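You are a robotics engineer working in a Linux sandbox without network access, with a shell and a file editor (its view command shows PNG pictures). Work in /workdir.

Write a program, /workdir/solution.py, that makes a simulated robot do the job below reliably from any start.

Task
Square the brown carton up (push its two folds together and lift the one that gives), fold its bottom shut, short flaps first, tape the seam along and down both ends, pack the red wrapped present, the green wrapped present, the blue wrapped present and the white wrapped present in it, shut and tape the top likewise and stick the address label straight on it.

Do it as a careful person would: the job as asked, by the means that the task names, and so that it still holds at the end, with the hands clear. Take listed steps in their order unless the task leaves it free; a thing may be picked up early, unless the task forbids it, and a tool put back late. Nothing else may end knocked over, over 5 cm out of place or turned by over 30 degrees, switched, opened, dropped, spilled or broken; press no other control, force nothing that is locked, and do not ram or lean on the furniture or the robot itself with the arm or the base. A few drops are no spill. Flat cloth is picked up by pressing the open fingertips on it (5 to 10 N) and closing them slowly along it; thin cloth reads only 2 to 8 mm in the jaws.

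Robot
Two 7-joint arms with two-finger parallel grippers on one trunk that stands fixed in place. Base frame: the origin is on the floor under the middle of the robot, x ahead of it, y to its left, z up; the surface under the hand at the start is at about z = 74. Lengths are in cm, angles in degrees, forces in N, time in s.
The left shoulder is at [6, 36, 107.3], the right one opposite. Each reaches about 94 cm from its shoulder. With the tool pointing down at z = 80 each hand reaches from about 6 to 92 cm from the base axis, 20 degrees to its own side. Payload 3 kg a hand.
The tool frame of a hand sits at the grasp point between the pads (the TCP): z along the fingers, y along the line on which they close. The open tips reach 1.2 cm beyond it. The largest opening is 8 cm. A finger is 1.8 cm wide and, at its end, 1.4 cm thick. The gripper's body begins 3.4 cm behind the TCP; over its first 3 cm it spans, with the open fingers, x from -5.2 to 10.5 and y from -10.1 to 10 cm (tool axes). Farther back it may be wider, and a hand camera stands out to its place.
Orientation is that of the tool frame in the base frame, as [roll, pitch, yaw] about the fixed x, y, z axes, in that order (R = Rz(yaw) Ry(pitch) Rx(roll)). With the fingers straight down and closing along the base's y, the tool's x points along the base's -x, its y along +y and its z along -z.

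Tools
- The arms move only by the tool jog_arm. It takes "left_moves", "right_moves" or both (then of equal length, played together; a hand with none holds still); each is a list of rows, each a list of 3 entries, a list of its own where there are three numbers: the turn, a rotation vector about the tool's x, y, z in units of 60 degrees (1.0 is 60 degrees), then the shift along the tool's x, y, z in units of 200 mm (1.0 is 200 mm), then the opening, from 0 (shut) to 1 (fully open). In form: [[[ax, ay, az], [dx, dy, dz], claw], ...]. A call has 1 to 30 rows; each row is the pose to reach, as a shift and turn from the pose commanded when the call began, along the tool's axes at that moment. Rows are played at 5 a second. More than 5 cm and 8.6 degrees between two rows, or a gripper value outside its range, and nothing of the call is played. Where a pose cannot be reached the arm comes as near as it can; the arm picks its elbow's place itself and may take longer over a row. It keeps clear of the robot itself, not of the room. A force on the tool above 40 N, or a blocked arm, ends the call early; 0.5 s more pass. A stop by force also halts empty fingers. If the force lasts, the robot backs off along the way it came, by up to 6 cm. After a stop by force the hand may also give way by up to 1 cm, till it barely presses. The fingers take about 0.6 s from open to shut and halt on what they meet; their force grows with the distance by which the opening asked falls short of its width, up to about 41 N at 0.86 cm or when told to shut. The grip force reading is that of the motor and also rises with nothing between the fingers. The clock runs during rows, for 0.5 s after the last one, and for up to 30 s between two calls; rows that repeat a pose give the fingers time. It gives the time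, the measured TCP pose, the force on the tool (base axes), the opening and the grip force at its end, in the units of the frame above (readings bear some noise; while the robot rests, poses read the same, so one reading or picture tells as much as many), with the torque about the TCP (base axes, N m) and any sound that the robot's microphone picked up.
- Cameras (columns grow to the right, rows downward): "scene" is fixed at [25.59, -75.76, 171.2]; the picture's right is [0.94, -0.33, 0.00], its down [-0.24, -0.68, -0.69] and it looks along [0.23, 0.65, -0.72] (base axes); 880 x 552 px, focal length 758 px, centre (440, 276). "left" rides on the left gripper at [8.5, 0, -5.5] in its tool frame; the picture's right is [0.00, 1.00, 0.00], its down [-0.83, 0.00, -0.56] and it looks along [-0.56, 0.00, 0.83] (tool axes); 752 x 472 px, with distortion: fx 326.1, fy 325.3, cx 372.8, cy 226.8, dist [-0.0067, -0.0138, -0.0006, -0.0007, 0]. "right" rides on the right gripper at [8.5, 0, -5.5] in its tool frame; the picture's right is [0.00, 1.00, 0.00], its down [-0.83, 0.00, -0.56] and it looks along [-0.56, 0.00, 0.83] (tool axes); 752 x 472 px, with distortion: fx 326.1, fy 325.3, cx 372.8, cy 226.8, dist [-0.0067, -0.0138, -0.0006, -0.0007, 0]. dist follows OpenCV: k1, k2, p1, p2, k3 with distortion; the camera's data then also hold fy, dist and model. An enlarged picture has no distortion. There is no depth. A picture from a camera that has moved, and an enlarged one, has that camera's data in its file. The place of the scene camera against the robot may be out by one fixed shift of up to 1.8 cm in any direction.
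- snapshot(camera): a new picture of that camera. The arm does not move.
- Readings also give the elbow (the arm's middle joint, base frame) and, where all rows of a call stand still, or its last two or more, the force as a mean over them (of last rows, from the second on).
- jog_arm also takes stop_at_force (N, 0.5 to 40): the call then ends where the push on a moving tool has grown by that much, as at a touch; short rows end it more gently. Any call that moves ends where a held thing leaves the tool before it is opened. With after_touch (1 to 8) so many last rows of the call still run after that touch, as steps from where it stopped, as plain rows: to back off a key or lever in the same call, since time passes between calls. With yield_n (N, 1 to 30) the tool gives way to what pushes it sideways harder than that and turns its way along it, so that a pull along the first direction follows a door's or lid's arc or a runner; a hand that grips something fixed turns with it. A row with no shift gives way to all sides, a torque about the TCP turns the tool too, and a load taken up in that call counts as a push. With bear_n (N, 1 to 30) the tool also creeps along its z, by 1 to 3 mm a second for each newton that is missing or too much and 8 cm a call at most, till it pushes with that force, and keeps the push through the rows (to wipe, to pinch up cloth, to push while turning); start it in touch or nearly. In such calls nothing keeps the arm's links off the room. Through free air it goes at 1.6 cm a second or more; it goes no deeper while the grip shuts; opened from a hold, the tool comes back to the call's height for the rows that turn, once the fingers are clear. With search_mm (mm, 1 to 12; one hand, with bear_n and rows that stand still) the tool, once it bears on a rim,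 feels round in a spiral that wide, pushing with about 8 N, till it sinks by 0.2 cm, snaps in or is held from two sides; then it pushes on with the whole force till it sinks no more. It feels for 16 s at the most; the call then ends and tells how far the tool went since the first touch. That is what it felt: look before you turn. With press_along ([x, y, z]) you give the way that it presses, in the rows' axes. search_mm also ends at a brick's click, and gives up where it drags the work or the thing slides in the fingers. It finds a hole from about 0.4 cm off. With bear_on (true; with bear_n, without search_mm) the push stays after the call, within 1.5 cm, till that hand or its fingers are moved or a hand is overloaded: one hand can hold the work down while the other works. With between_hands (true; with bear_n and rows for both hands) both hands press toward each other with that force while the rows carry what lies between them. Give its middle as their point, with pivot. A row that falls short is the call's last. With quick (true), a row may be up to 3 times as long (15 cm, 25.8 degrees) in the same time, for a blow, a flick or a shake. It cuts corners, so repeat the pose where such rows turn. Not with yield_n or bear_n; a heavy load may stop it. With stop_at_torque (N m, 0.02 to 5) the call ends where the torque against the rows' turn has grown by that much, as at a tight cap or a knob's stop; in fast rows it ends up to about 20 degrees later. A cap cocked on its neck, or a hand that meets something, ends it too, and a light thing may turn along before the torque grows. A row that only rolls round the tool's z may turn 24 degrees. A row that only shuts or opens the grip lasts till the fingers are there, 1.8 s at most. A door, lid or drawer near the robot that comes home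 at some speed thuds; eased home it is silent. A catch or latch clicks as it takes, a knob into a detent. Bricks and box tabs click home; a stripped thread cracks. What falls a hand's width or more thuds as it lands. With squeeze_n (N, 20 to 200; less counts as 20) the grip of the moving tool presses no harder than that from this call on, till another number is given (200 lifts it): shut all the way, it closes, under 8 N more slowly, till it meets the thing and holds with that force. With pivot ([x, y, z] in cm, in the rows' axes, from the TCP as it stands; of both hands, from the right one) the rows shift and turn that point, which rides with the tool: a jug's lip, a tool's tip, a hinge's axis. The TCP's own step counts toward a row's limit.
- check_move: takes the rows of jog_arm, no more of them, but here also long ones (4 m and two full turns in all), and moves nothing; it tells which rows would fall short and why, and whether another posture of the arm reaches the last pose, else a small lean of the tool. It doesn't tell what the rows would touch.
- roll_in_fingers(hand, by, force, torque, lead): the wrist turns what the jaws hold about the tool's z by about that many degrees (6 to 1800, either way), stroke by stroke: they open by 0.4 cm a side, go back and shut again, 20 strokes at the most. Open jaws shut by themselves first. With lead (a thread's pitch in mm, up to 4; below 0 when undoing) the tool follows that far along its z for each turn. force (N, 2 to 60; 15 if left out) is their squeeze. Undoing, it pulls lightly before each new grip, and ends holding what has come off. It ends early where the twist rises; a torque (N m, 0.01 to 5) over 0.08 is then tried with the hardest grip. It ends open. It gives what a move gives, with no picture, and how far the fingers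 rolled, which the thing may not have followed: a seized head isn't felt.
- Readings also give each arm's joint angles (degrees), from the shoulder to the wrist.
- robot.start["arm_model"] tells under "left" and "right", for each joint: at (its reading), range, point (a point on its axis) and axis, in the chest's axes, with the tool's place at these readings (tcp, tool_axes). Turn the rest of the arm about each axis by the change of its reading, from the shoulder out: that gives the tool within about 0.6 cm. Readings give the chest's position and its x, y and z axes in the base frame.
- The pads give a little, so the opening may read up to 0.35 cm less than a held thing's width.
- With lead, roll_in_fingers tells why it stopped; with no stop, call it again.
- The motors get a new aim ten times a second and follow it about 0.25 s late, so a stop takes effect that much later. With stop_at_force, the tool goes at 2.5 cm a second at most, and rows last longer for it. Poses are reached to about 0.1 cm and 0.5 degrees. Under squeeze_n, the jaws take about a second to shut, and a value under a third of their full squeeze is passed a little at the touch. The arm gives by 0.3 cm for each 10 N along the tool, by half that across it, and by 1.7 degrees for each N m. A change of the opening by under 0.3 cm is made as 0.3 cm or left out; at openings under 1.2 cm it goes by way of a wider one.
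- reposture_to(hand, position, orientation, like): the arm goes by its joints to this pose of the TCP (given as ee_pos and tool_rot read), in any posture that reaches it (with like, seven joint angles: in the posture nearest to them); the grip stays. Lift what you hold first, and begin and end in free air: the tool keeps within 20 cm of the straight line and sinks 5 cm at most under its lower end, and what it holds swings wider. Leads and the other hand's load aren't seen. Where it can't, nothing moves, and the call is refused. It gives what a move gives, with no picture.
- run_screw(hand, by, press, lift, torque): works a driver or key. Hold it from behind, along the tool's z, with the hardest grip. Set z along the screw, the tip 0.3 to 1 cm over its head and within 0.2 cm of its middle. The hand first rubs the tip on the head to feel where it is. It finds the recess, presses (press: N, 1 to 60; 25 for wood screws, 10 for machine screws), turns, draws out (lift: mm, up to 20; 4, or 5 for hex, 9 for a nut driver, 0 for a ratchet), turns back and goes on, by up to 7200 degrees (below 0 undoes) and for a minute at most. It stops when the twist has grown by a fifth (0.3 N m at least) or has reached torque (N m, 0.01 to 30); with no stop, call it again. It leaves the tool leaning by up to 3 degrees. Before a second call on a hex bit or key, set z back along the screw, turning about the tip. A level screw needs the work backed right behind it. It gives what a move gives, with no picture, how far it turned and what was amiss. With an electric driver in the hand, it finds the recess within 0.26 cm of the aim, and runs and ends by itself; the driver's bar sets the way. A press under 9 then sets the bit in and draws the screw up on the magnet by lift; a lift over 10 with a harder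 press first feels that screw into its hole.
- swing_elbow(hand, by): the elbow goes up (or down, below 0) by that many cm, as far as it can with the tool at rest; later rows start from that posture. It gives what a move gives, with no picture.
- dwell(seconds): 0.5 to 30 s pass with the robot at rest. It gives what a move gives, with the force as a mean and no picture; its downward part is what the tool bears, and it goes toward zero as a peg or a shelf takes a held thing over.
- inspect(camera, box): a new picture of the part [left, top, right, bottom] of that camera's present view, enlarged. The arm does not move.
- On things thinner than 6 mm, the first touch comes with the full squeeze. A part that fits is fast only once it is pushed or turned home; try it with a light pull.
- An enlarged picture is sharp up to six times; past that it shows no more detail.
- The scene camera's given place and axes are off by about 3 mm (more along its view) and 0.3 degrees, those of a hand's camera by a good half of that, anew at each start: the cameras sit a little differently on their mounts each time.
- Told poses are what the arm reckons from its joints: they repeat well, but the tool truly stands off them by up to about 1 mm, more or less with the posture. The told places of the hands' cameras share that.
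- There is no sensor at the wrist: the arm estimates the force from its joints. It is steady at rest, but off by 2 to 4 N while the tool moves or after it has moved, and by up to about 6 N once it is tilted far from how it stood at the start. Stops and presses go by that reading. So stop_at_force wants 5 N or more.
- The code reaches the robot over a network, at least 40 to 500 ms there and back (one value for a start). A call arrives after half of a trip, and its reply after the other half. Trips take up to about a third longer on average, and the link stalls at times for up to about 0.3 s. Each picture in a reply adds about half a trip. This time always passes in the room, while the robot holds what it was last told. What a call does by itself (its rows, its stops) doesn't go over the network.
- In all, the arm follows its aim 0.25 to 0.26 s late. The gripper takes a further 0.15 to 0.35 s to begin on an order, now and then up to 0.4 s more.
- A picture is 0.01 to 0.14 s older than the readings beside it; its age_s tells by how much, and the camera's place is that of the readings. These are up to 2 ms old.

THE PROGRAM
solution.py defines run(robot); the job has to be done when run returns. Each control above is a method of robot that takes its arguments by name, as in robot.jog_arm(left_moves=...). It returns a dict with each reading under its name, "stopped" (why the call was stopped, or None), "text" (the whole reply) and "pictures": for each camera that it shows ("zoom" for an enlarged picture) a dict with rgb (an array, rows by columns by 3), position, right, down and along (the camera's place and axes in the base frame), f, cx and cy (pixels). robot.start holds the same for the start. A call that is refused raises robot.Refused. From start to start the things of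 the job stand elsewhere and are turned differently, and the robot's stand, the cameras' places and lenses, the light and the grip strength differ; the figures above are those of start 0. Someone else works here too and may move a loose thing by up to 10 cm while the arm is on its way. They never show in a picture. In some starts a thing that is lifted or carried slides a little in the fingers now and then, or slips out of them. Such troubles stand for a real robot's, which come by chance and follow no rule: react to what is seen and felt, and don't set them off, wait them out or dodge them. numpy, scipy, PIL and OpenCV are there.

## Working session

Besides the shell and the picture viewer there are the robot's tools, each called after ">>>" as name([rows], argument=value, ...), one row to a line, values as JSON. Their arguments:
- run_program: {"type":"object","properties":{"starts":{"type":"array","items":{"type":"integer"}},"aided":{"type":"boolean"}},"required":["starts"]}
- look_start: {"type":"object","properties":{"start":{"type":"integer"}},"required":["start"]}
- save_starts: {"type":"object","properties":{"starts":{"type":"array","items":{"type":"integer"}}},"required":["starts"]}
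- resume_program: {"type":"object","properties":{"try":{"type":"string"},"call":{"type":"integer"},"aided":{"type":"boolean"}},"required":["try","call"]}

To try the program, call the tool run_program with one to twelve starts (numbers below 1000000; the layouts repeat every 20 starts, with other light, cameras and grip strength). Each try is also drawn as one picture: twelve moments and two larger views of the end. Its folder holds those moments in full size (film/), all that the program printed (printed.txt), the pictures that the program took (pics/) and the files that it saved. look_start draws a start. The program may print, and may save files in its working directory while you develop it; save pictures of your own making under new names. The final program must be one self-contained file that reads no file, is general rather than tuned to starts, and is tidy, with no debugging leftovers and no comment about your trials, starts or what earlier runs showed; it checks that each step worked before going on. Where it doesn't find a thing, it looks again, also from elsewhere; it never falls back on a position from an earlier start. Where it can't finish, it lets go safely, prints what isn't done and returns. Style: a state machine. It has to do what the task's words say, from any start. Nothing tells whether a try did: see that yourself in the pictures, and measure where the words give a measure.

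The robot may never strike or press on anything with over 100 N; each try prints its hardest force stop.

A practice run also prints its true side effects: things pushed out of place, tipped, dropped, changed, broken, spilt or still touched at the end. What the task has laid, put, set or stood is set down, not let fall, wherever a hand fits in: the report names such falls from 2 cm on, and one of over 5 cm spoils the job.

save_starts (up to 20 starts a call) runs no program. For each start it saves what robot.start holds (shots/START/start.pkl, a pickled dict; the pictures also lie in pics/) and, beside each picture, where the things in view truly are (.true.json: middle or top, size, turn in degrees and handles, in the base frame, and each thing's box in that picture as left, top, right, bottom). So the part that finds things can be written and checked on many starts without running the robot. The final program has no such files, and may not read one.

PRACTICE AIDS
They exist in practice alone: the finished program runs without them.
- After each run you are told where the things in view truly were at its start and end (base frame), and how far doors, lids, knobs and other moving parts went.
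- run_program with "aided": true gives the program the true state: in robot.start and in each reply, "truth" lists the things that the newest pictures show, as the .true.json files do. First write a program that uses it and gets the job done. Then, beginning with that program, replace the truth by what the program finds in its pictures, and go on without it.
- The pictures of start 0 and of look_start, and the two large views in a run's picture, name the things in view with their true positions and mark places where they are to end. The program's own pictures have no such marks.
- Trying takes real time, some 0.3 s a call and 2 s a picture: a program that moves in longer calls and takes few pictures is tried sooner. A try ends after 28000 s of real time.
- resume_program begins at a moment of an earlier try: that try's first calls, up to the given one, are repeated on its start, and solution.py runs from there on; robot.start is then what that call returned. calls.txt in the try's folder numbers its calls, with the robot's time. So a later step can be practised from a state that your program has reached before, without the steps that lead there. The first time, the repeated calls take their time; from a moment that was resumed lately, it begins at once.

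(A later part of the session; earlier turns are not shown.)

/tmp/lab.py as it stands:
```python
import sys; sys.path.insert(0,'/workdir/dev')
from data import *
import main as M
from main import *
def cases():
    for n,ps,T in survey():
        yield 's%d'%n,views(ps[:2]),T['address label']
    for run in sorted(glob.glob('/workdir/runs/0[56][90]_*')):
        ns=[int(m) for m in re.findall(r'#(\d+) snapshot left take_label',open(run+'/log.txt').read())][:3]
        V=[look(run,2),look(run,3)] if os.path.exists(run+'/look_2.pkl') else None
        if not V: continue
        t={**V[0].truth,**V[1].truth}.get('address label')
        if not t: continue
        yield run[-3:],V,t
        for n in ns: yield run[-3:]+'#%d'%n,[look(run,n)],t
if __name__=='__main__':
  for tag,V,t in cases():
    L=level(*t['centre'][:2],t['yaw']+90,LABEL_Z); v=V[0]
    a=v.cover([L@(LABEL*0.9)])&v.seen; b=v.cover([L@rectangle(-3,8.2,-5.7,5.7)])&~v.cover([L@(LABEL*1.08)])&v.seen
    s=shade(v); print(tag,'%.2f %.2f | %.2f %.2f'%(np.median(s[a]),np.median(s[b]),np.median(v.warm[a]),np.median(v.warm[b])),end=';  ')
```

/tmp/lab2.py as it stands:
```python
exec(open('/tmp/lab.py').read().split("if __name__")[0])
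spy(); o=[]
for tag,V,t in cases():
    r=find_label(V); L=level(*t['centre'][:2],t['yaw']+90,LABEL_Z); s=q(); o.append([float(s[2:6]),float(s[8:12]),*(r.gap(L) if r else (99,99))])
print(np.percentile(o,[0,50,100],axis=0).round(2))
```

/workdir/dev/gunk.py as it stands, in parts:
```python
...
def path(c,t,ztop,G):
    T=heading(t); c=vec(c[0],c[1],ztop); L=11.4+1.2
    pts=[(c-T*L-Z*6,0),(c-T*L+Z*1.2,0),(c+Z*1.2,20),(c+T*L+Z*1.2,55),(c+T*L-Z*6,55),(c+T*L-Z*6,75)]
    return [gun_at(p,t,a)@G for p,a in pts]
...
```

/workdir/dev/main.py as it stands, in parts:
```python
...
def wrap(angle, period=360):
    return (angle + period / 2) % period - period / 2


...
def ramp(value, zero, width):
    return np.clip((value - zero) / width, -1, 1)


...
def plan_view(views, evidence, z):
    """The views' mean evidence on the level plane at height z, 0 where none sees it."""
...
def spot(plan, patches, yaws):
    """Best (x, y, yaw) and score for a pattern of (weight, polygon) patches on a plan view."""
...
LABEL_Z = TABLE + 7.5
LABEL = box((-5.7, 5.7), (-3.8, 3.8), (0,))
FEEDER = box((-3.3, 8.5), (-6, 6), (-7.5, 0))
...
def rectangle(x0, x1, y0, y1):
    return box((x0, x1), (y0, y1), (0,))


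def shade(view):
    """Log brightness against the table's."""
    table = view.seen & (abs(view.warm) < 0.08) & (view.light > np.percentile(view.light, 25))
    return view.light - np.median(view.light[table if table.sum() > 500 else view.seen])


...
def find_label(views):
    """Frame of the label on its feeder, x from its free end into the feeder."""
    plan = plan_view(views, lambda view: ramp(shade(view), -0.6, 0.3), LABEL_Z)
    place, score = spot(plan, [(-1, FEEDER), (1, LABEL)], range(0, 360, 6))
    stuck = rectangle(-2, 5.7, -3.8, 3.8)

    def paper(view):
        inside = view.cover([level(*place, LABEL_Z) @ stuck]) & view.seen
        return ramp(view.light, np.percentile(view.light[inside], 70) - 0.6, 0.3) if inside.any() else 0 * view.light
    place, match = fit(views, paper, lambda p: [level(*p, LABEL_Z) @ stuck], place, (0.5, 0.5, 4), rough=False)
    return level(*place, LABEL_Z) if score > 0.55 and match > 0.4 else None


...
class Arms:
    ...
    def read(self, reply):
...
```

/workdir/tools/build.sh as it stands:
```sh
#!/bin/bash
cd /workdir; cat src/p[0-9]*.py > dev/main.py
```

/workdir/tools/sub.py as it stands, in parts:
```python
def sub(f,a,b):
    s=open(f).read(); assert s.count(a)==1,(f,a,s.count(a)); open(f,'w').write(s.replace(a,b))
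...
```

```bash
cd /workdir; cat > /tmp/lab4.py <<'E'
exec(open('/tmp/lab.py').read().split("if __name__")[0])
print(sorted(round(t['yaw']+90) for tag,V,t in cases() if tag[0]=='s'))
for tag,V,t in cases():
    if tag in('s23','103'):
        plan = plan_view(V, lambda view: ramp(shade(view), -0.6, 0.3), LABEL_Z)
        print(tag, spot(plan, [(-1, FEEDER), (1, LABEL)], range(-90, 91, 6)), spot(plan, [(-1, FEEDER), (1, LABEL)], range(90, 271, 6)))
        i=int((t['centre'][0]-10)*3); j=int((t['centre'][1]+85)*3)
        crop=plan[i-45:i+45,j-45:j+45][::-1,::-1]
        cv2.imwrite('/workdir/view/m.png',cv2.resize(np.uint8(crop*127+128),None,fx=5,fy=5,interpolation=0))
E
python3 /tmp/lab4.py; cat src/p4_carton.py src/p5_poses.py src/p6_scene.py
```

```text
[-23, -16, -16, -11, -5, -3, -1, 0, 0, 0, 0, 0, 2, 5, 10, 11, 11, 12, 14, 18]
s23 (array([83.66666667, 26.66666667, 12.        ]), 0.5172696113586426) (array([ 83.66666667,  26.66666667, 186.        ]), 0.733322262763977)
103 (array([83.        , 26.33333333, 12.        ]), 0.7591903209686279) (array([ 83.33333333,  26.66666667, 192.        ]), 0.7652069330215454)


# ---------------------------------------------------------------- the carton
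# Its frame lies in the middle of the upper short creases, x along the long walls. Flap angles count inward
# from upright. Side +1 is the long flap at +y, end +1 the short flap at +x.

HALF_LENGTH, HALF_WIDTH, SKIN, FLAP = 11.2, 7.7, 0.2, 7.5
LONG_CREASE, LID, FLUTES_PER_CM = 0.35, 0.6, 1.3
ON_FLAPS, ON_BOTTOM = TABLE + 17.3, TABLE + 9.95


class Carton:
    """The standing carton: its frame, its shear and the angles of its upper flaps."""

    def __init__(self, frame, shear=0, long=(0, 0), short=(0, 0)):
        self.frame, self.shear = frame, shear
        self.long, self.short = dict(zip((1, -1), long)), dict(zip((1, -1), short))

    @classmethod
    def of(cls, params, z):
        return cls(level(*params[:3], z), params[3], params[4:6], params[6:8])

    def params(self):
        return vec(*self.frame.p[:2], self.frame.yaw, self.shear, *self.long.values(), *self.short.values())

    def flap(self, index, angle):
        """(frame, solid) of an upper flap at this angle: the long ones at +y and -y, the short ones at +x and -x."""
        sign, across = (1, -1)[index % 2], heading(90 - self.shear)
        crease, axis, half_width = ((sign * HALF_WIDTH * across + LONG_CREASE * Z, -sign * X, 11) if index < 2
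                                    else (sign * HALF_LENGTH * X, sign * across, 7.3))
        frame = Pose(crease, rot(axis, -angle) @ np.column_stack([axis, np.cross(Z, axis), Z]))
        return self.frame @ frame, box((-half_width, half_width), (-SKIN, SKIN), (0, FLAP))

    def parts(self):
        """(frame, solid) of the body and the flaps."""
        body = box((-HALF_LENGTH - SKIN, HALF_LENGTH + SKIN), (-HALF_WIDTH - SKIN, HALF_WIDTH + SKIN),
                   (TABLE - self.frame.p[2], LONG_CREASE)) @ np.array([X, heading(90 - self.shear), Z])
        return [(self.frame, body)] + [self.flap(*flap) for flap in enumerate(self.params()[4:])]

    def solids(self):
        return [frame @ solid for frame, solid in self.parts()]

    def between_short_flaps(self, y):
        """The x of the middle of the gap between the short flaps."""
        return FLAP * (sin(self.short[-1]) - sin(self.short[1])) / 2 + y * sin(np.clip(self.shear, -3, 3))

    def placed(self, frame):
        return Carton(frame, self.shear, self.long.values(), self.short.values())


def flutes(view, frame, solid):
    """How strongly the flutes of the card, which show only in a cut edge, show along this flap's free edge."""
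    if unit(frame.inv() @ view.position - FLAP * Z)[2] < 0.1:
        return 0
    x = np.linspace(-1, 1, 4)[:, None] * (solid[-1, 0] - 2.8) + np.linspace(-2.3, 2.3, 47)
    light = sample(view.light, view.project(frame @ (x[..., None] * X + FLAP * Z)))
    light = (light - light.mean(1, keepdims=True)) * np.hanning(47)
    finer, at, coarser = (abs(np.mean(light * np.exp(2j * np.pi * x * (FLUTES_PER_CM + detuning)), 1))
                          for detuning in (0.45, 0, -0.45))
    return np.median(4 * at - 2 * (finer + coarser))


def flap_angle(views, carton, index):
    """A flap hardly shows in the silhouette, so its free edge is sought; where none shows, the belief stands."""
    belief, angles = carton.params()[4 + index], np.arange(-80 if index < 2 else -12, 80, 1.5)
    if index >= 2 and min(carton.long.values()) > 26:
        return belief
    scores = [sum(flutes(view, *carton.flap(index, angle)) for view in views) for angle in angles]
    return angles[np.argmax(scores)] if max(scores) > (0.05 if belief > 75 else 0.02) else belief


def fit_carton(views, guess):
    """The carton near this guess that fills the most cardboard in the pictures: (area, carton, match)."""
    def carton(params):
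        return Carton.of(params, guess.frame.p[2])

    def fitted(params, spread):
        return fit(views, cardboard, lambda p: carton(p).solids(), params, spread)
    params, _ = fitted(guess.params(), (3, 3, 8, 0, 0, 0, 0, 0))
    for _ in range(3):
        outlined, match = fitted(params, (0.5, 0.5, 2, 4, 6, 6, 6, 6))
        params = np.r_[outlined[:4], [flap_angle(views, carton(outlined), index) for index in range(4)]]
        if abs(params - outlined).max() < 8:
            break
    area = sum((cardboard(view) * view.seen)[view.cover(carton(params).solids())].sum() for view in views)
    return area, carton(params), match


def taped_share(views, frame):
    """How much of the seam shows the tape, which is warmer in colour than the card on either side of it."""
    points = frame @ box(np.arange(-10, 10.1, 1), (-5, -0.7, 0.7, 5), (LID,)).reshape(-1, 4, 3)
    taped = []
    for view in views:
        warm = sample(view.warm, view.project(points))
        taped.append(warm[:, 1:3].min(1) - warm[:, ::3].mean(1) > 0.25)
    return np.mean(np.any(taped, 0))


def best_carton(views, guesses):
    _, carton, match = max((fit_carton(views, guess) for guess in guesses), key=lambda result: result[0])
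    return carton if match > 0.6 else None


def lying_solid(x, y, yaw, corner):
    """The carton as a tube on its front wall, opened to this corner angle; x, y is that wall's middle."""
    lean = 2 * HALF_WIDTH * vec(cos(corner), 0, sin(corner))
    wall = box((-HALF_LENGTH - 0.1, HALF_LENGTH + 0.1), (-12.5, 12.5), (0,))
    return level(x, y, yaw) @ np.vstack([wall, wall + lean + 2 * SKIN * Z])


def find_lying_carton(views, flat):
    """(x, y, yaw, corner angle) of the opened tube that was this flat carton."""
    start = (*(flat @ vec(-7.5, 0, 0))[:2], flat.yaw, 65)
    params, match = fit(views, cardboard, lambda p: [lying_solid(*p)], start, (3, 3, 8, 12))
    return params if match > 0.6 and params[3] > 35 else None


# ---------------------------------------------------------------- hand poses

TIP = vec(0, 0, 1.2)
TIP_EDGE = vec(0.9, 0, 1.2)
CAMERA = Pose([8.5, 0, -5.5], np.column_stack([(0, 1, 0), (-0.8268, 0, -0.5625), (-0.5625, 0, 0.8268)]))
SIGN = {LEFT: 1, RIGHT: -1}


def tool(point, R, opening=None, offset=TIP):
    """The hand pose that puts its fingertips (or another point of it) there."""
    return Pose(np.asarray(point, float) - R @ offset, R, opening)


def facing(pose):
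    """The yaw of a hand that points about down."""
    return bearing(-pose.R[:, 0])


def leaning(yaw, lean):
    """Like down(yaw), with the hand leaning away from its camera."""
    return down(yaw) @ rot(Y, lean)


def aim_camera(position, target, up):
    along = unit(np.subtract(target, position))
    downward = unit(along * (up @ along) - up)
    return Pose(position, np.column_stack([np.cross(downward, along), downward, along])) @ CAMERA.inv()


def overlook(sign, centre, z, yaw=65):
    """Fingers down beside the centre, on the left (+1) or right, the camera looking across it."""
    return Pose([*(centre[:2] - 13 * heading(-sign * yaw)[:2]), z], down(-sign * yaw), 8)


# In the flat carton's frame; sign +1 is the fold beside the short panel, the one that gives.

FLAT_HALF, FLAT_CREASE = 18.5, vec(3.5, 0, 0.35)
FOLD_CONTACT = vec(-0.9, 0, 0.5)


def beside_fold(sign, gap, z=1.4):
    return Pose([-sign * (FLAT_HALF + 0.9 + gap), 0, z], down(90 - 90 * sign), 4)


def fold_lifted(angle, preload):
    return beside_fold(1, -preload).moved(22 * vec(1 - cos(angle), 0, sin(angle)))


def folds_opened(sign, corner, roll, tilt):
    """At a fold while the tube, opened to this corner angle, rolls on its lower crease."""
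    if sign > 0:
        point = vec(-22 * cos(corner - roll) - 0.5, 0, 22 * sin(corner - roll))
        lean = rot(X, -0.25 * tilt) @ rot(Y, -0.83 * tilt)  # askew, or the left wrist would come straight
    else:
        point, lean = vec(15 * cos(roll) + 0.1, 0, 15 * sin(roll) + 0.5), rot(Y, tilt)
    return tool(FLAT_CREASE + point, lean @ down(90 - 90 * sign), 4, FOLD_CONTACT)


def at_lying_flap(out, rise, pitch=62, opening=5):
    """In a frame on the crease of the lying tube's upper bottom flap, x into the tube."""
    return Pose([-out, 0, rise], rot(Y, -pitch) @ down(-90), opening)


# In the standing carton's frame.

def against_flap(angle, radius, tilt, half_width, face):
    """(inward, up) from the crease of a fingertip that touches a flap's outer (+1) or inner (-1) face."""
    normal, corner = vec(cos(angle), -sin(angle)), half_width * vec(cos(tilt), sin(tilt))
    on_flap = radius * vec(sin(angle), cos(angle)) - (face + 1) * SKIN * normal
    return on_flap - face * corner * np.clip(3 * normal @ corner, -1, 1)


def at_short(end, inward, z):
    """Shut fingers over a short flap; the long flap passes between them and the camera."""
    return tool([end * (11 - inward), 3.7, z], rot(Y, 35 * end) @ down(-90), 0)


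def push_short(end, angle):
    return at_short(end, *against_flap(angle, np.interp(angle, (90, 128), (4.5, 4)), 35, 1.4, 1))


def at_long(side, inward, z, tilt):
    return tool([0, side * (7.5 - inward), z + LONG_CREASE], rot(X, -side * tilt) @ down(-90 * side), 0)


def push_long_in(side, angle):
    radius, tilt = np.interp(angle, (-20, 0, 50, 90), (7, 6.5, 6.5, 5)), np.interp(angle, (30, 90), (35, 50))
    return at_long(side, *against_flap(angle, radius, tilt, 0.9, 1), tilt)


def push_long_out(side, angle):
    return at_long(side, *against_flap(angle, 6, 10, 0.9, -1), 10)


def on_long_flap(angle, radius):
    """(distance from the seam, height) of a point on a long flap's outer face."""
    return (HALF_WIDTH - radius * sin(angle) + SKIN * cos(angle),
            LONG_CREASE + radius * cos(angle) + SKIN * sin(angle))


def pinch_right_flap(angle):
    return Pose([0, -HALF_WIDTH + 5.5 * sin(angle), 5.9], down(0), 4)


def press_short_flaps(x, z, lean):
    """One finger on each short flap, close to the left long flap."""
    return tool([x, 4.4 + z * sin(lean), z], rot(X, -lean) @ down(-90), 8)


def on_long_edge(side, angle, rise=-0.5, tilt=None):
    """Shut fingertips on a long flap's free edge: pushing its face instead would tip the carton over."""
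    tilt = tilt or np.interp(angle, (0, 40, 60, 90), (20, 35, 35, 55))
    (y, z), slope = on_long_flap(angle, FLAP - 0.9), max(tilt, 90 - angle)
    return tool([-2.8 * side, side * (y - 0.9 * cos(slope)), z + 0.9 * sin(slope) + rise],
                rot(X, -side * tilt) @ down(-90 * side), 0)


def on_long_flaps(angle, rise=0):
    """At the near end, one finger on each long flap."""
    y, z = on_long_flap(angle, 5.3)
    return tool([-7, 0, z + rise], rot(Y, -15) @ down(0), min(2 * y, 8), TIP_EDGE)


def hold_beside_tape(rise):
    return tool([5, 4.5, LID + rise], rot(X, -25) @ down(-90), 5, TIP_EDGE)


GUN_GRIP = Pose([-4.1, -1.77, 0], leaning(0, 8))
GUN_BESIDE_WALL = -(HALF_WIDTH + SKIN + 2.8)


def gun_on_lid(x, rise, tilt, y=0):
    """The gun's frame with its roller's axis at x on the seam, the handle tilted toward -x."""
    return tool([x, y, LID + rise], rot(Y, -tilt) @ np.column_stack([-Z, X, -Y]), offset=GUN_ROLLER)


FLIP_GRIP_Z, FLIP_Z, FLIP_END_Z = TABLE + 11.2, TABLE + 18.5, TABLE + 6.7


def squeeze_wall(side, z, turn, gap):
    """Open fingertips on a long wall of a carton turned about its cross axis; z counts from the frame."""
    tilt = 15 * cos(turn)
    point = [0, side * (HALF_WIDTH + SKIN + gap + 0.9 * abs(sin(tilt))), 0]
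    return Pose([0, 0, z], rot(Y, turn)) @ tool(point, rot(X, -side * (90 - tilt)) @ down(-90 * side), 8)


def lay_label(angle, opening=0, back=0):
    """Holding the label's near end while the rest, standing on its far end, is tipped to this angle."""
    bend = [5.2 - 7.6 * cos(angle), 3.6, LID + 7.6 * sin(angle)]
    return tool(bend, rot(Y, -38 - 12 * angle / 57) @ down(-90), opening, TIP + (2.4 + back) * Z)


def at_label(inward, rise, opening):
    """In the label's frame, with the fingertips this far past its free end."""
    return tool([LABEL[0, 0] + inward, 0, rise], rot(Y, -32) @ down(-90), opening)


# ---------------------------------------------------------------- room to work in

SHOULDER = {LEFT: vec(6, 36, 107.3), RIGHT: vec(6, -36, 107.3)}
EASY_REACH = (36, 73)
WALL = box((0, 120), (0, 50), (0, 100))
LEAFLET = box((0, 15), (-21, 21), (0, 28.2))


def cloud(solids):
    """Points about 1.5 cm apart on the lines between each solid's corners, as far as they are low enough to hit."""
    points = []
    for solid in solids:
        first, second = np.triu_indices(len(solid))
        shares = np.linspace(0, 1, 7)[:, None, None]
        points.append((solid[first] * shares + solid[second] * (1 - shares)).reshape(-1, 3))
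    points = np.concatenate(points)
    rim = np.concatenate(solids)
    points = np.vstack([rim, points[np.unique(np.floor(points / 2.5), axis=0, return_index=True)[1]]])
    return points[points[:, 2] < TABLE + 30]


class Scene:
    """Where the things around the carton are."""

    def __init__(self):
        self.edge = self.right_end = self.left_end = None
        self.leaflet = self.gun = self.label = self.feeder = self.board = None
        self.presents = {}

    def small_things(self):
        things = [(self.feeder, FEEDER), (self.label, LABEL), (self.board, BOARD)]
        things += [(self.gun, part) for part in (GUN_HANDLE, GUN_ROLL, GUN_NOSE)]
        things += [(present.frame, present_solid(present.size)) for present in self.presents.values() if present]
        return [(frame, solid) for frame, solid in things if frame is not None]

    def obstacles(self):
        things = self.small_things() + [(level(0, self.left_end, 0), WALL)]
        if self.leaflet:
            things.append((self.leaflet @ Pose([0, 0, 0], rot(Y, LEAFLET_LEAN)), LEAFLET))
        return things

    def clearances(self, points, carton=None):
        """Distance of the points from each obstacle, below 0 inside it."""
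        distances = []
        for frame, solid in self.obstacles() + (carton.parts() if carton else []):
            local = frame.inv() @ points
            beyond = np.maximum(solid.min(0) - local, local - solid.max(0))
            if solid is GUN_ROLL:
                beyond = np.c_[np.hypot(*(local - solid.mean(0))[:, :2].T) - 5.4, beyond[:, 2]]
            distances.append((np.linalg.norm(np.maximum(beyond, 0), axis=1) + np.minimum(beyond.max(1), 0)).min())
        return np.array(distances)

    def crowding(self, points, carton=None, room=2.5):
        return np.sum(np.maximum(room - self.clearances(points, carton), 0) ** 2)

    def best_place(self, poses, solids, yaws, wish):
        """(x, y, yaw) of a level frame in which these (hand, pose) pairs and solids have room and easy reach."""
        points = cloud(solids + [solid for _, pose in poses for solid in hand_at(pose)])
        wrists = np.array([pose @ (-21 * Z) for _, pose in poses])
        shoulders = np.array([SHOULDER[hand] for hand, _ in poses])

        def comfort(p):
            frame = level(*p, 0)
            reach = np.linalg.norm(frame @ wrists - shoulders, axis=1)
            excess = vec((EASY_REACH[0] - reach.min()) / 4, (reach.max() - EASY_REACH[1]) / 3,
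                         self.edge + 15 - p[0], yaws[0] - p[2], p[2] - yaws[1])
            detour = np.sum(((p - wish) / (30, 30, 60)) ** 2)
            return -self.crowding(frame @ points) - np.sum(np.maximum(excess, 0) ** 2) - detour
        starts = box(self.edge + np.arange(15, 30, 4), wish[1] + np.arange(-12, 13, 4), np.linspace(*yaws, 4))
        tries = [climb(comfort, start, (2, 2, 4), 3) for start in sorted(starts, key=comfort)[-3:]]
        return max(tries, key=lambda result: result[1])[0]

    def place_for_squaring(self, flat):
        table = level(0, 0, 0)
        poses = [(hand, table @ beside_fold(sign, 1)) for hand, sign in SIGN.items()]
        poses.append((LEFT, level(-1, -5, 90, TABLE + 14) @ at_lying_flap(12, 0)))
        return level(*self.best_place(poses, [table @ FLAT], (-95, -72), vec(*flat.p[:2], -85)))

    def way_to_slide(self, flat, goal):
        """Frames of the flat carton on a way that bends round what it would meet."""
        outline = cloud([FLAT])

        def way(bend):
            return [flat.toward(goal, share).moved(vec(*bend, 0) * sin(180 * share))
                    for share in np.linspace(0, 1, 13)[1:]]
        bend, _ = climb(lambda b: -sum(self.crowding(frame @ outline) for frame in way(b)) - b @ b / 4,
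                        (0, 0), (2, 2), 2)
        return way(bend)

    def place_for_taping(self, z, wish):
        """For the bottom, with the carton on its flaps, there must also be room to turn it over."""
        frame = level(0, 0, 0, z)
        guns = frame @ [gun_on_lid(*at) for at in ((0, -3.5, 0, GUN_BESIDE_WALL - 12), (14, -5, 0), (14, 4, 0),
                                                   (-12, -5, 66), (-15, -5, 30))]
        poses = [(RIGHT, gun @ GUN_GRIP) for gun in guns]
        solids = [solid for gun in guns[1:] for solid in gun_solids(gun)] + [drum(0, 0, 14, (TABLE, TABLE + 8))]
        if z == ON_FLAPS:
            poses += [(hand, squeeze_wall(sign, height, turn, 1.5)) for hand, sign in SIGN.items()
                      for height, turn in ((FLIP_GRIP_Z, 0), (FLIP_END_Z, 180))]
            solids.append(box((-11, 11), (-15.5, 15.5), (TABLE + 6, TABLE + 10)))
        return level(*self.best_place(poses, solids, (0, 21 if z == ON_FLAPS else 28), vec(*wish[:2], 15)), z)
```

View /workdir/view/m.png

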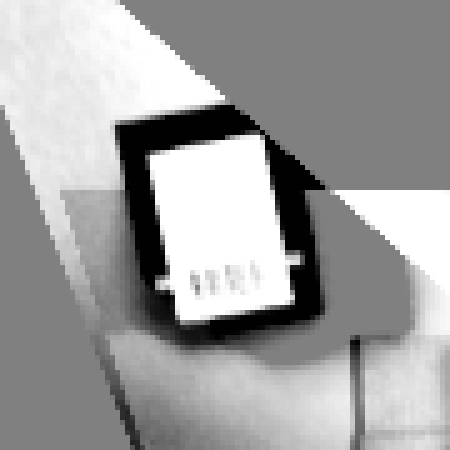

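```bash
cd /workdir; cat > /tmp/ed.py <<'E'
from sub import *
sub(3,'''    """Frame of the label on its feeder, x from its free end into the feeder."""''','''    """Frame of the label on its feeder, x from its free end, which faces the robot, into the feeder."""''')
sub(3,'''    stuck = rectangle(-2, 5.7, -3.8, 3.8)
''','''    place[2], stuck = wrap(place[2], 180), rectangle(-2, 5.7, -3.8, 3.8)
''')
E
cat tools/sub.py; cd tools; python3 -c "import sys; sys.path.insert(0,'.'); exec(open('/tmp/ed.py').read())"; bash build.sh; cd ..; python3 /tmp/lab2.py; cat src/p7_arms.py
```

```text
def sub(f,a,b):
    s=open(f).read(); assert s.count(a)==1,(f,a,s.count(a)); open(f,'w').write(s.replace(a,b))
def between(f,a,b,new):
    s=open(f).read(); i=s.index(a); j=s.index(b,i+1) if b else len(s); open(f,'w').write(s[:i]+new+s[j:])
P={n:__import__('glob').glob('/workdir/src/p%d*.py'%n)[0] for n in range(1,9)}
[[6.3000e-01 4.9000e-01 5.0000e-02 0.0000e+00]
 [8.5000e-01 7.4000e-01 2.2000e-01 2.9000e-01]
 [9.2000e-01 8.3000e-01 4.9000e-01 1.7974e+02]]


# ---------------------------------------------------------------- the robot

class Trouble(Exception):
    """A step did not work."""


class Slip(Trouble):
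    """What a hand carried has left it."""


class Arms:
    """Moves the hands through poses in the base frame and keeps their readings."""

    def __init__(self, robot):
        self.robot, self.sounds, self.table_colour = robot, [], {}
        self.read(robot.start)
        self.aim, self.trail, self.stopped = dict(self.pose), [], set()

    def read(self, reply):
        self.sounds += str(reply.get('heard') or '').replace(',', ' ').split()
        if 'left_ee_pos' in reply:
            self.pose = {hand: Pose(reply[f'{hand}_ee_pos'],
                                    Rotation.from_euler('xyz', reply[f'{hand}_tool_rot'], degrees=True).as_matrix(),
                                    reply[f'{hand}_opening']) for hand in HANDS}
            self.force = {hand: np.array(reply[f'{hand}_force']) for hand in HANDS}
            self.squeeze = {hand: reply[f'{hand}_grasp_force'] for hand in HANDS}
            self.joints = {hand: np.array(reply[f'{hand}_joint angles']) for hand in HANDS}

    def call(self, tool_name, **arguments):
        try:
            reply = getattr(self.robot, tool_name)(**arguments)
        except self.robot.Refused as refusal:
            raise Trouble(f'{tool_name} was refused: {refusal}')
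        self.read(reply)
        return reply

    def rows(self, paths, step, turn):
        """The hands' paths in step with each other, cut into rows of at most step cm and turn degrees."""
        rows = [dict(self.aim)]
        for index in range(max(map(len, paths.values()))):
            start = rows[-1]
            goal = {**start, **{hand: path[min(index, len(path) - 1)] for hand, path in paths.items()}}
            count = int(np.ceil(max(max(np.divide(start[hand].gap(goal[hand]), (step, turn))) for hand in paths)
                                - 1e-6)) or 1
            rows += [{hand: start[hand].toward(goal[hand], share) for hand in HANDS}
                     for share in np.arange(1, count + 1) / count]
        return rows[1:]

    def move(self, left=None, right=None, step=3.5, turn=8, **options):
        """Go through these poses; True if stop_at_force ended the move at a touch."""
        paths = {hand: path if isinstance(path, list) else [path]
                 for hand, path in zip(HANDS, (left, right)) if path is not None}
        rows = self.rows(paths, step, turn)
        for part in np.array_split(rows, -(-len(rows) // 30)):
            moves = {f'{hand}_moves': [self.jog_row(hand, row[hand]) for row in part] for hand in paths}
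            reply = self.call('jog_arm', **moves, **options)
            problem = reply['stopped'] or next((key for key in reply if 'out of reach' in key), None)
            passed = [self.aim, *part]
            if not problem:
                self.trail += passed[:-1]
                self.aim = dict(part[-1])
                continue
            nearest = np.argmin([sum(row[hand].gap(self.pose[hand])[0] for hand in paths) for row in passed])
            self.trail += passed[:nearest]
            self.stopped.update(paths)
            self.aim = {**self.aim, **{hand: self.pose[hand].jaws(passed[nearest][hand].opening) for hand in paths}}
            if 'as much as was asked' in problem:
                return True
            raise (Slip if 'left the tool' in problem else Trouble)(problem.split(';')[0])
        return False

    def jog_row(self, hand, pose):
        change = self.aim[hand].inv() @ pose
        return [(rotvec(change.R) / 60).tolist(), (change.p / 20).tolist(), float(np.clip(pose.opening / 8, 0, 1))]

    def move_both(self, frame, pose_of, stations, **options):
        """Mirrored moves: pose_of(sign, *station) in the frame, for each station in turn."""
        return self.move(**{hand: [frame @ pose_of(sign, *np.atleast_1d(station)) for station in stations]
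                            for hand, sign in SIGN.items()}, **options)

    def travel(self, above, **goals):
        """Up to this height, across, and down to the goals in free air, where an aim lost in a stop is set right."""
        self.move(**{hand: [self.aim[hand].up(max(above - self.aim[hand].p[2], 0)),
                            goal.up(max(above - goal.p[2], 0)), goal] for hand, goal in goals.items()})
        for hand in self.stopped & set(goals):
            self.aim[hand] = self.pose[hand].jaws(goals[hand].opening)
        self.stopped -= set(goals)

    @contextmanager
    def carrying(self):
        """Should a move fail in here, what the hands still hold is taken back the way it came."""
        self.trail = []
        try:
            yield
        except Trouble as trouble:
            if self.trail and not isinstance(trouble, Slip):
                self.move(**{hand: [row[hand] for row in self.trail[::-1]] for hand in HANDS}, stop_at_force=15)
            raise

    def withdraw(self, hand, height):
        """Open the fingers if they hold something, feel back along them and rise to this height."""
        aim, width = self.aim[hand], self.pose[hand].opening
        if aim.p[2] < height - 1:
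            if aim.opening < width - 0.1:
                self.grip(hand, width + 1.5)
            self.move(**{hand: self.aim[hand].moved(-4 * aim.R[:, 2])}, stop_at_force=15)
            self.move(**{hand: self.aim[hand].up(max(height - self.aim[hand].p[2], 0))}, step=1.5)

    def grip(self, hand, opening, **options):
        """The opening that the fingers come to."""
        self.move(**{hand: self.aim[hand].jaws(opening)}, **options)
        return self.pose[hand].opening

    def unwind(self):
        """With the fingers down in free air: bring arms that have wound themselves up back to elbow up."""
        for hand, sign in SIGN.items():
            aim, third = self.aim[hand], 10 + 10 * sign
            if abs(self.joints[hand][2] - third) > 25 or abs(self.joints[hand][4]) > 60:
                like = [0, 10, third, 115, 0, 55, float(sign * facing(aim) + 20)]
                self.call('reposture_to', hand=hand, position=aim.p.tolist(), like=like,
                          orientation=Rotation.from_matrix(aim.R).as_euler('xyz', degrees=True).tolist())

    def look(self, hand, hidden=()):
        other = LEFT if hand == RIGHT else RIGHT
        picture = self.call('snapshot', camera=hand)['pictures'][hand]
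        view = View(picture, hand_at(self.pose[hand])[:3] + hand_at(self.pose[other]) + list(hidden))
        if hand not in self.table_colour:
            self.table_colour[hand] = view.table_colour()
        view.balance(self.table_colour[hand])
        return viewTraceback (most recent call last):
  File "<string>", line 1, in <module>
    import sys; sys.path.insert(0,'.'); exec(open('/tmp/ed.py').read())
                                        ~~~~^^^^^^^^^^^^^^^^^^^^^^^^^^^
  File "<string>", line 2, in <module>
  File "/workdir/tools/sub.py", line 2, in sub
    s=open(f).read(); assert s.count(a)==1,(f,a,s.count(a)); open(f,'w').write(s.replace(a,b))
      ~~~~^^^
OSError: [Errno 9] Bad file descriptor
```

```bash
cd /workdir; sed -n 1,330p src/p8_job.py
```

```text
# ---------------------------------------------------------------- the job

STEPS = ('square the carton', 'fold the bottom', 'tape the bottom', *(f'pack the {name} present' for name in PRESENTS),
         'fold the top', 'tape the top', 'stick the label on')
SURVEYS = (((50, 16, 126, 3), (44, -26, 126, 18)), ((40, 24, 128, 10), (56, -34, 128, 2)),
           ((54, 6, 122, 6), (38, -22, 128, 8)))

# The hand's body fits the carton only along its middle, so the presents go there in two stacks. For each:
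# the hand's lean, its offset along the present, its place across the carton and the present below.
STOWAGE = {'red': (15, 1.6, 0.3, None), 'green': (20, -1.0, 2.7, None), 'blue': (0, 1.4, -2.0, 'red'),
           'white': (10, -1.0, 2.7, 'green')}
FLOOR = 0.5


def sweep(*stations, step=5):
    """Values in steps from the first station through the others, without the first."""
    return [value for first, last in zip(stations, stations[1:])
            for value in np.linspace(first, last, int(np.ceil(np.abs(np.subtract(last, first)).max() / step)) + 1)[1:]]


def expect(condition, complaint):
    if not condition:
        raise Trouble(complaint)


class Job:
    """Each state looks at what it needs, acts, checks the result and returns the next state."""

    def __init__(self, robot):
        self.arms, self.scene, self.done = Arms(robot), Scene(), set()
        self.flat = self.carton = self.place = self.gun_home = None
        self.setbacks, self.bends, self.gun_slide, self.heights = Counter(), 0, 0, {}

    @property
    def end(self):
        """The end of the carton that is up."""
        return 'bottom' if self.carton.frame.p[2] > ON_FLAPS - 1 else 'top'

    def unpacked(self):
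        return [name for name in PRESENTS if f'pack the {name} present' not in self.done]

    def next_state(self):
        """What the standing carton needs next, as it was last seen."""
        long, short = self.carton.long.values(), self.carton.short.values()
        if f'tape the {self.end}' in self.done:
            return self.turn_over if self.end == 'bottom' else self.take_label
        if self.end == 'top' and self.unpacked():
            return self.pack if max(long) < -45 else self.open_long_flaps
        if min(long) > 26:
            return self.hold_flaps_shut
        if min(short) > 45:
            return self.fold_long_flaps
        lowest, highest = (-14, -2) if self.end == 'top' or self.setbacks['fold_short_flaps'] else (-14, 6)
        return self.fold_short_flaps if lowest < min(long) and max(long) < highest else self.raise_long_flaps

    # ---- looking

    def clear_height(self):
        return (self.carton.frame.p[2] if self.carton else ON_FLAPS) + 12

    def clutter(self):
        return [frame @ solid for frame, solid in self.scene.small_things()]

    def overview(self, which=0):
        self.arms.travel(self.clear_height(), **{hand: aim_camera(vec(x, y, z), (x + ahead, y, TABLE), -X).jaws(8)
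                                                 for hand, (x, y, z, ahead) in zip(HANDS, SURVEYS[which])})
        return [self.arms.look(hand) for hand in HANDS]

    def views_across(self, centre, z, yaw=65):
        self.arms.travel(self.clear_height(), **{hand: overlook(sign, centre, z, yaw) for hand, sign in SIGN.items()})
        self.arms.unwind()
        return [self.arms.look(hand, self.clutter()) for hand in HANDS]

    def measure(self, *guesses):
        """Look at the standing carton and keep whichever guess, once fitted, shows it best."""
        frame = guesses[0].frame
        for yaw, rise in ((65, 28), (45, 34)):
            views = self.views_across(frame.p, min(frame.p[2] + rise, 121), yaw)
            carton = best_carton(views, guesses)
            if carton:
                self.carton = carton
                return views
        raise Trouble('the carton is not seen as expected')

    def stand_by(self):
        """The right hand goes where it is out of the left one's way and has the carton in view."""
        self.arms.travel(self.clear_height(), right=overlook(-1, self.carton.frame.p - 16 * Y, TABLE + 38))

    def carton_stayed(self):
        """A glance from the right hand, since somebody may have moved the carton."""
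        seen = best_carton([self.arms.look(RIGHT, self.clutter())], [self.carton])
        return bool(seen) and seen.frame.gap(self.carton.frame)[0] < 1.5

    def taken(self):
        """Where no present and no board can be."""
        scene = self.scene
        solids = [rectangle(0, scene.edge, -90, 90), rectangle(0, 120, scene.left_end, 90)]
        solids += gun_solids(scene.gun) + [scene.feeder @ FEEDER, scene.label @ LABEL]
        solids += [scene.leaflet @ rectangle(-0.5, 30, -25, 25)] if scene.leaflet else []
        return solids + (self.carton.solids()[:1] if self.carton else [self.flat @ FLAT])

    # ---- states

    def survey(self):
        scene, views = self.scene, []
        for which in range(len(SURVEYS)):
            views += self.overview(which)
            scene.edge, scene.right_end, scene.left_end = find_table(views)
            scene.leaflet, scene.gun = find_leaflet(views, scene.edge), find_gun(views)
            scene.label = scene.feeder = find_label(views)
            self.flat = find_flat_carton(views)
            if self.flat and scene.gun and scene.label:
                scene.board = find_board(views, self.taken())
            if scene.board:
                scene.presents = {name: find_present(views[-2], name, scene.board, self.taken()) for name in PRESENTS}
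                if all(scene.presents.values()) and scene.leaflet:
                    break
        expect(scene.board, 'the things of the job were not all found')
        return self.slide_carton

    def find_flat_again(self):
        for which in range(len(SURVEYS)):
            flat = find_flat_carton(self.overview(which))
            if flat:
                self.flat = flat
                return
        raise Trouble('the flat carton was not found')

    def follow_flat(self, hands):
        """True if the flat carton still lies about where it was seen."""
        flat = follow_flat_carton([self.arms.look(hand, self.clutter()) for hand in hands], self.flat)
        if flat and self.flat.gap(flat)[0] < 2 and self.flat.gap(flat)[1] < 5:
            self.flat = flat
            return True
        self.find_flat_again()
        return False

    def slide_carton(self):
        """Slide the flat carton to where both hands fit beside its folds, the one that gives on the left."""
        arms, goal = self.arms, self.scene.place_for_squaring(self.flat)
        for _ in range(4):
            shift, turn = self.flat.gap(goal)
            if shift < 1.2 and turn < 4:
                break
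            midway = self.flat.toward(goal, 0.5).yaw
            press = Pose([0, 0, 2.3], down(wrap(midway - 45, 180) + 45 - midway), 8)
            arms.travel(TABLE + 20, left=overlook(1, goal.p + 20 * Y, TABLE + 42), right=self.flat @ press.up(12))
            if not self.follow_flat(HANDS):
                continue
            arms.move(right=self.flat @ press.up(1), step=2.5)
            arms.move(right=self.flat @ press.up(-0.6), step=0.3)
            arms.move(right=[frame @ press.up(-0.6) for frame in self.scene.way_to_slide(self.flat, goal)],
                      step=1, turn=3)
            self.find_flat_again()
        expect(self.flat.gap(goal)[0] < 3 and self.flat.gap(goal)[1] < 10, 'the flat carton did not slide')
        return self.square

    def square(self):
        """Push the folds together, lift the one that gives, and open the tube past square so that it stays open."""
        arms = self.arms
        arms.travel(TABLE + 20, **{hand: self.flat @ beside_fold(sign, 1, 16) for hand, sign in SIGN.items()})
        if not self.follow_flat(HANDS):
            return self.slide_carton if self.setback(self.slide_carton, 'the flat carton has moved') else None
        flat, preload = self.flat, 0.72 + 0.2 * self.setbacks['square']
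        arms.move_both(flat, beside_fold, [(1, 4)], step=2.5)
        expect(not arms.move_both(flat, beside_fold, [(1, 1.4)], step=0.5, stop_at_force=10),
               'a hand met something beside the carton')
        arms.move_both(flat, beside_fold, [-preload], step=0.25)
        arms.move(left=[flat @ fold_lifted(angle, preload) for angle in sweep(0, 35, step=1.5)])
        arms.move_both(flat, folds_opened, sweep((37.5, 0, 0), (60, 25, 10), (90, 40, 20), (115, 60, 32), step=3.5))
        try:
            arms.move_both(flat, folds_opened, sweep((115, 60, 32), (136, 78, 42), step=2), stop_at_force=15)
        finally:
            back = sweep((122, 66, 35), (110, 57, 30), (85, 40, 22), (66, 30, 20), step=3.5)
            arms.move_both(flat, folds_opened, back)
        arms.move(left=arms.aim[LEFT].moved(flat.R @ vec(-8, 0, 4)),
                  right=arms.aim[RIGHT].moved(flat.R @ vec(3, 0, 10)), step=0.8)
        return self.stand_up

    def stand_up(self):
        """Pinch the upper bottom flap and set the tube on its top flaps, its long walls across the robot."""
        arms = self.arms
        tube = find_lying_carton(self.views_across(self.flat.p, TABLE + 40), self.flat)
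        if tube is None:
            self.find_flat_again()
            return self.slide_carton if self.setback(self.square, 'the carton did not open') else None
        x, y, yaw, corner = tube
        crease = level(x, y, yaw) @ level(2 * HALF_WIDTH * cos(corner), -5.05, 90, SKIN + 2 * HALF_WIDTH * sin(corner))
        self.place = self.scene.place_for_taping(ON_FLAPS, self.flat.p)
        arms.travel(TABLE + 28, left=crease @ at_lying_flap(12, 12, 40), right=overlook(-1, self.place.p - 22 * Y, 112))
        arms.move(left=crease @ [at_lying_flap(11.5, 0.5), at_lying_flap(5.3, 0)], step=2)
        arms.move(left=[crease @ at_lying_flap(5.3, rise, 62, opening)
                        for rise, opening in ((0.3, 3), (0.8, 1.5)) + ((1.5, 0),) * 4])
        expect(arms.pose[LEFT].opening > 0.15, 'the flap was missed')
        standing = Carton(level(*self.place.p[:2], 90, ON_FLAPS), 85 - corner)
        pinch = standing.frame @ Pose([-HALF_WIDTH * cos(corner), -HALF_WIDTH * sin(corner), 5.65], down(180), 0)
        with arms.carrying():
            arms.move(left=[crease @ at_lying_flap(5.3, 9, 62, 0), crease @ at_lying_flap(1, 16, 40, 0), pinch.up(8)],
                      step=2, turn=5)
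            arms.move(left=pinch.up(2.5), step=1.5)
        arms.move(left=pinch.up(-1.2), step=0.4, stop_at_force=6)
        arms.grip(LEFT, 4)
        self.measure(standing)
        self.done.add('square the carton')
        return self.next_state()

    def turn_carton(self, goal):
        """Pinch the right long flap and carry the open carton to the goal frame."""
        arms = self.arms
        for _ in range(3):
            carton = self.carton
            shift, turn = carton.frame.gap(goal)
            if shift < 2 and turn < 6:
                return
            pinch = pinch_right_flap(carton.long[-1])
            arms.travel(self.clear_height() + 2, left=overlook(1, goal.p + 14 * Y, self.clear_height() + 10),
                        right=carton.frame @ pinch.up(4))
            missed = arms.move(right=carton.frame @ pinch, step=0.5, stop_at_force=10) or arms.grip(RIGHT, 0) < 0.15
            if not missed:
                pinch = pinch.jaws(0)
                arms.move(right=[carton.frame.toward(goal, share) @ pinch.up(0.6) for share in np.linspace(0, 1, 17)]
                          + [goal @ pinch], step=1.5)
                carton = carton.placed(goal)
            arms.grip(RIGHT, 4)
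            self.measure(carton)
        raise Trouble('the carton did not turn')

    def fold_short_flaps(self):
        """Both at once and past level, so that they stay well bent."""
        arms = self.arms
        if self.end == 'top':
            self.place = self.scene.place_for_taping(ON_BOTTOM, self.carton.frame.p)
        self.turn_carton(level(*self.place.p[:2], 90, self.place.p[2]))
        frame = self.carton.frame
        arms.travel(self.clear_height(), **{hand: frame @ at_short(sign, -4, 12) for hand, sign in SIGN.items()})
        arms.move_both(frame, at_short, [(-3.5, 4)], step=2)
        arms.move_both(frame, push_short, [0, *sweep(0, 128)], step=0.6, stop_at_force=20)
        reached = (frame.inv() @ arms.aim[LEFT]).p
        angle = np.clip(bearing([reached[2], 11 - reached[0]]), 0, 90)
        arms.move_both(frame, push_short, [angle, 0.7 * angle, 0.45 * angle], step=1)
        arms.move_both(frame, at_short, [(0, 12)])
        self.measure(Carton(frame, 2, self.carton.long.values(), (60, 60)))
        expect(min(self.carton.short.values()) > 45, 'the short flaps did not fold')
        return self.next_state()

    def fold_long_flaps(self):
        """Upright short flaps would wedge the long ones, so they are held down until the right one covers them."""
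        arms = self.arms
        self.turn_carton(self.place)
        frame, (left, right), x = self.carton.frame, self.carton.long.values(), self.carton.between_short_flaps(4.4)

        def edge(side, first, last):
            return [frame @ on_long_edge(side, angle) for angle in sweep(first, last, step=4)]
        arms.travel(self.clear_height(), left=frame @ press_short_flaps(x, 11, 0),
                    right=frame @ on_long_edge(-1, right, 4, 33))
        if right < 35:
            arms.move(left=frame @ press_short_flaps(x, 6, 0), step=2.5)
            arms.move(left=frame @ [press_short_flaps(x, 0, 0), press_short_flaps(x, -1, 8)], step=0.8)
        arms.move(right=frame @ on_long_edge(-1, right, 0.6), step=1.5)
        arms.move(right=frame @ on_long_edge(-1, right), step=0.3)
        if right < 35:
            arms.move(right=edge(-1, right, 40))
            arms.move(left=frame @ press_short_flaps(x, 11, 8), step=2)
        arms.move(left=frame @ [on_long_edge(1, left, 4), on_long_edge(1, left, 0.6)], step=1.5)
        arms.move(right=edge(-1, max(right, 40), 90))
        arms.move(left=frame @ on_long_edge(1, left), step=0.3)
        arms.move(left=edge(1, left, 90))
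        arms.call('dwell', seconds=10 if self.end == 'top' else 2)
        arms.move_both(frame, on_long_edge, [(angle, 0.3, 55) for angle in (80, 70, 60, 50, 40)] + [(35, 3, 45)],
                       step=1)
        self.measure(Carton(frame, 2, (47, 47), (85, 85)))
        expect(min(self.carton.long.values()) > 26, 'the long flaps did not fold')
        return self.next_state()

    def hold_flaps_shut(self):
        arms, frame = self.arms, self.carton.frame
        first = np.clip(min(self.carton.long.values()) - 12, 15, 35)
        arms.travel(self.clear_height(), left=frame @ on_long_flaps(first, 5),
                    right=frame @ Pose([2, -20, 20], down(90), 8))
        arms.move(left=frame @ on_long_flaps(first, 1.5), step=2)
        arms.move(left=frame @ [*map(on_long_flaps, sweep(first, 90)), on_long_flaps(90, -0.4)])
        shut = best_carton([arms.look(RIGHT, self.clutter())], [Carton(frame, 2, (90, 90), (90, 90))])
        expect(shut and min(shut.long.values()) > 75, 'the long flaps are not shut')
        self.carton = shut
        self.done.add(f'fold the {self.end}')
        return self.take_gun

    def grip_gun(self, grip):
        arms, grip = self.arms, grip.jaws(6)
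        arms.move(right=grip.up(5.5), step=2.5)
        expect(not arms.move(right=grip.up(0.5), step=0.5, stop_at_force=10), 'the hand met the tape gun too early')
        arms.move(right=grip, step=0.3)
        expect(1.8 < arms.grip(RIGHT, 0, squeeze_n=200) < 2.6, 'the tape gun was missed')

    def lay_gun_down(self, grip):
        """Slowly from well above, since the gun's nose may hang down."""
        self.arms.move(right=grip.up(12), step=2.5)
        self.arms.move(right=grip.up(1.5), step=1)
        self.arms.move(right=grip.up(-0.5), step=0.3, stop_at_force=9)
        self.arms.grip(RIGHT, 6)

    def take_gun(self):
        arms, scene = self.arms, self.scene
        for rise, back in ((16, 0), (16, 0), (34, 6), (16, 0), (34, -6), (16, 0)):
            arms.travel(self.clear_height() + 2, right=scene.gun @ Pose([-5 - back, -1.8, rise], down(0), 8))
            gun = find_gun([arms.look(RIGHT)])
            settled = gun is not None and rise < 20 and gun.gap(scene.gun)[0] < 2
            scene.gun = gun or scene.gun
            if settled:
                break
        expect(settled, 'the tape gun was not found')
        grip = scene.gun @ GUN_GRIP
        self.grip_gun(grip)
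        self.gun_home, scene.gun, self.gun_slide = self.gun_home or scene.gun, None, 0
        arms.move(right=grip.jaws(0).up(11), step=1.2)
        arms.move(right=grip.jaws(0).at_height(self.clear_height() + 12))
        return self.tape

    def fetch_gun(self):
        """Find the gun that has slipped out, and carry it back if it lies far from its place."""
        arms, scene, home, above = self.arms, self.scene, self.gun_home, self.clear_height() + 12
        gun = next(filter(None, (find_gun(self.overview(which)) for which in range(len(SURVEYS)))), None)
        expect(gun, 'the tape gun was not found')
        if gun.gap(home)[0] < 8 and gun.gap(home)[1] < 20:
            scene.gun = gun
            return self.look_again
        grips = [Pose([x, -1.77, 0], leaning(yaw, lean), 6) for x in (-4.1, -6) for yaw in (0, 180) for lean in (0, 15)]
        grip = min(grips, key=lambda grip: scene.crowding(cloud(hand_at(gun @ grip)), self.carton)
```

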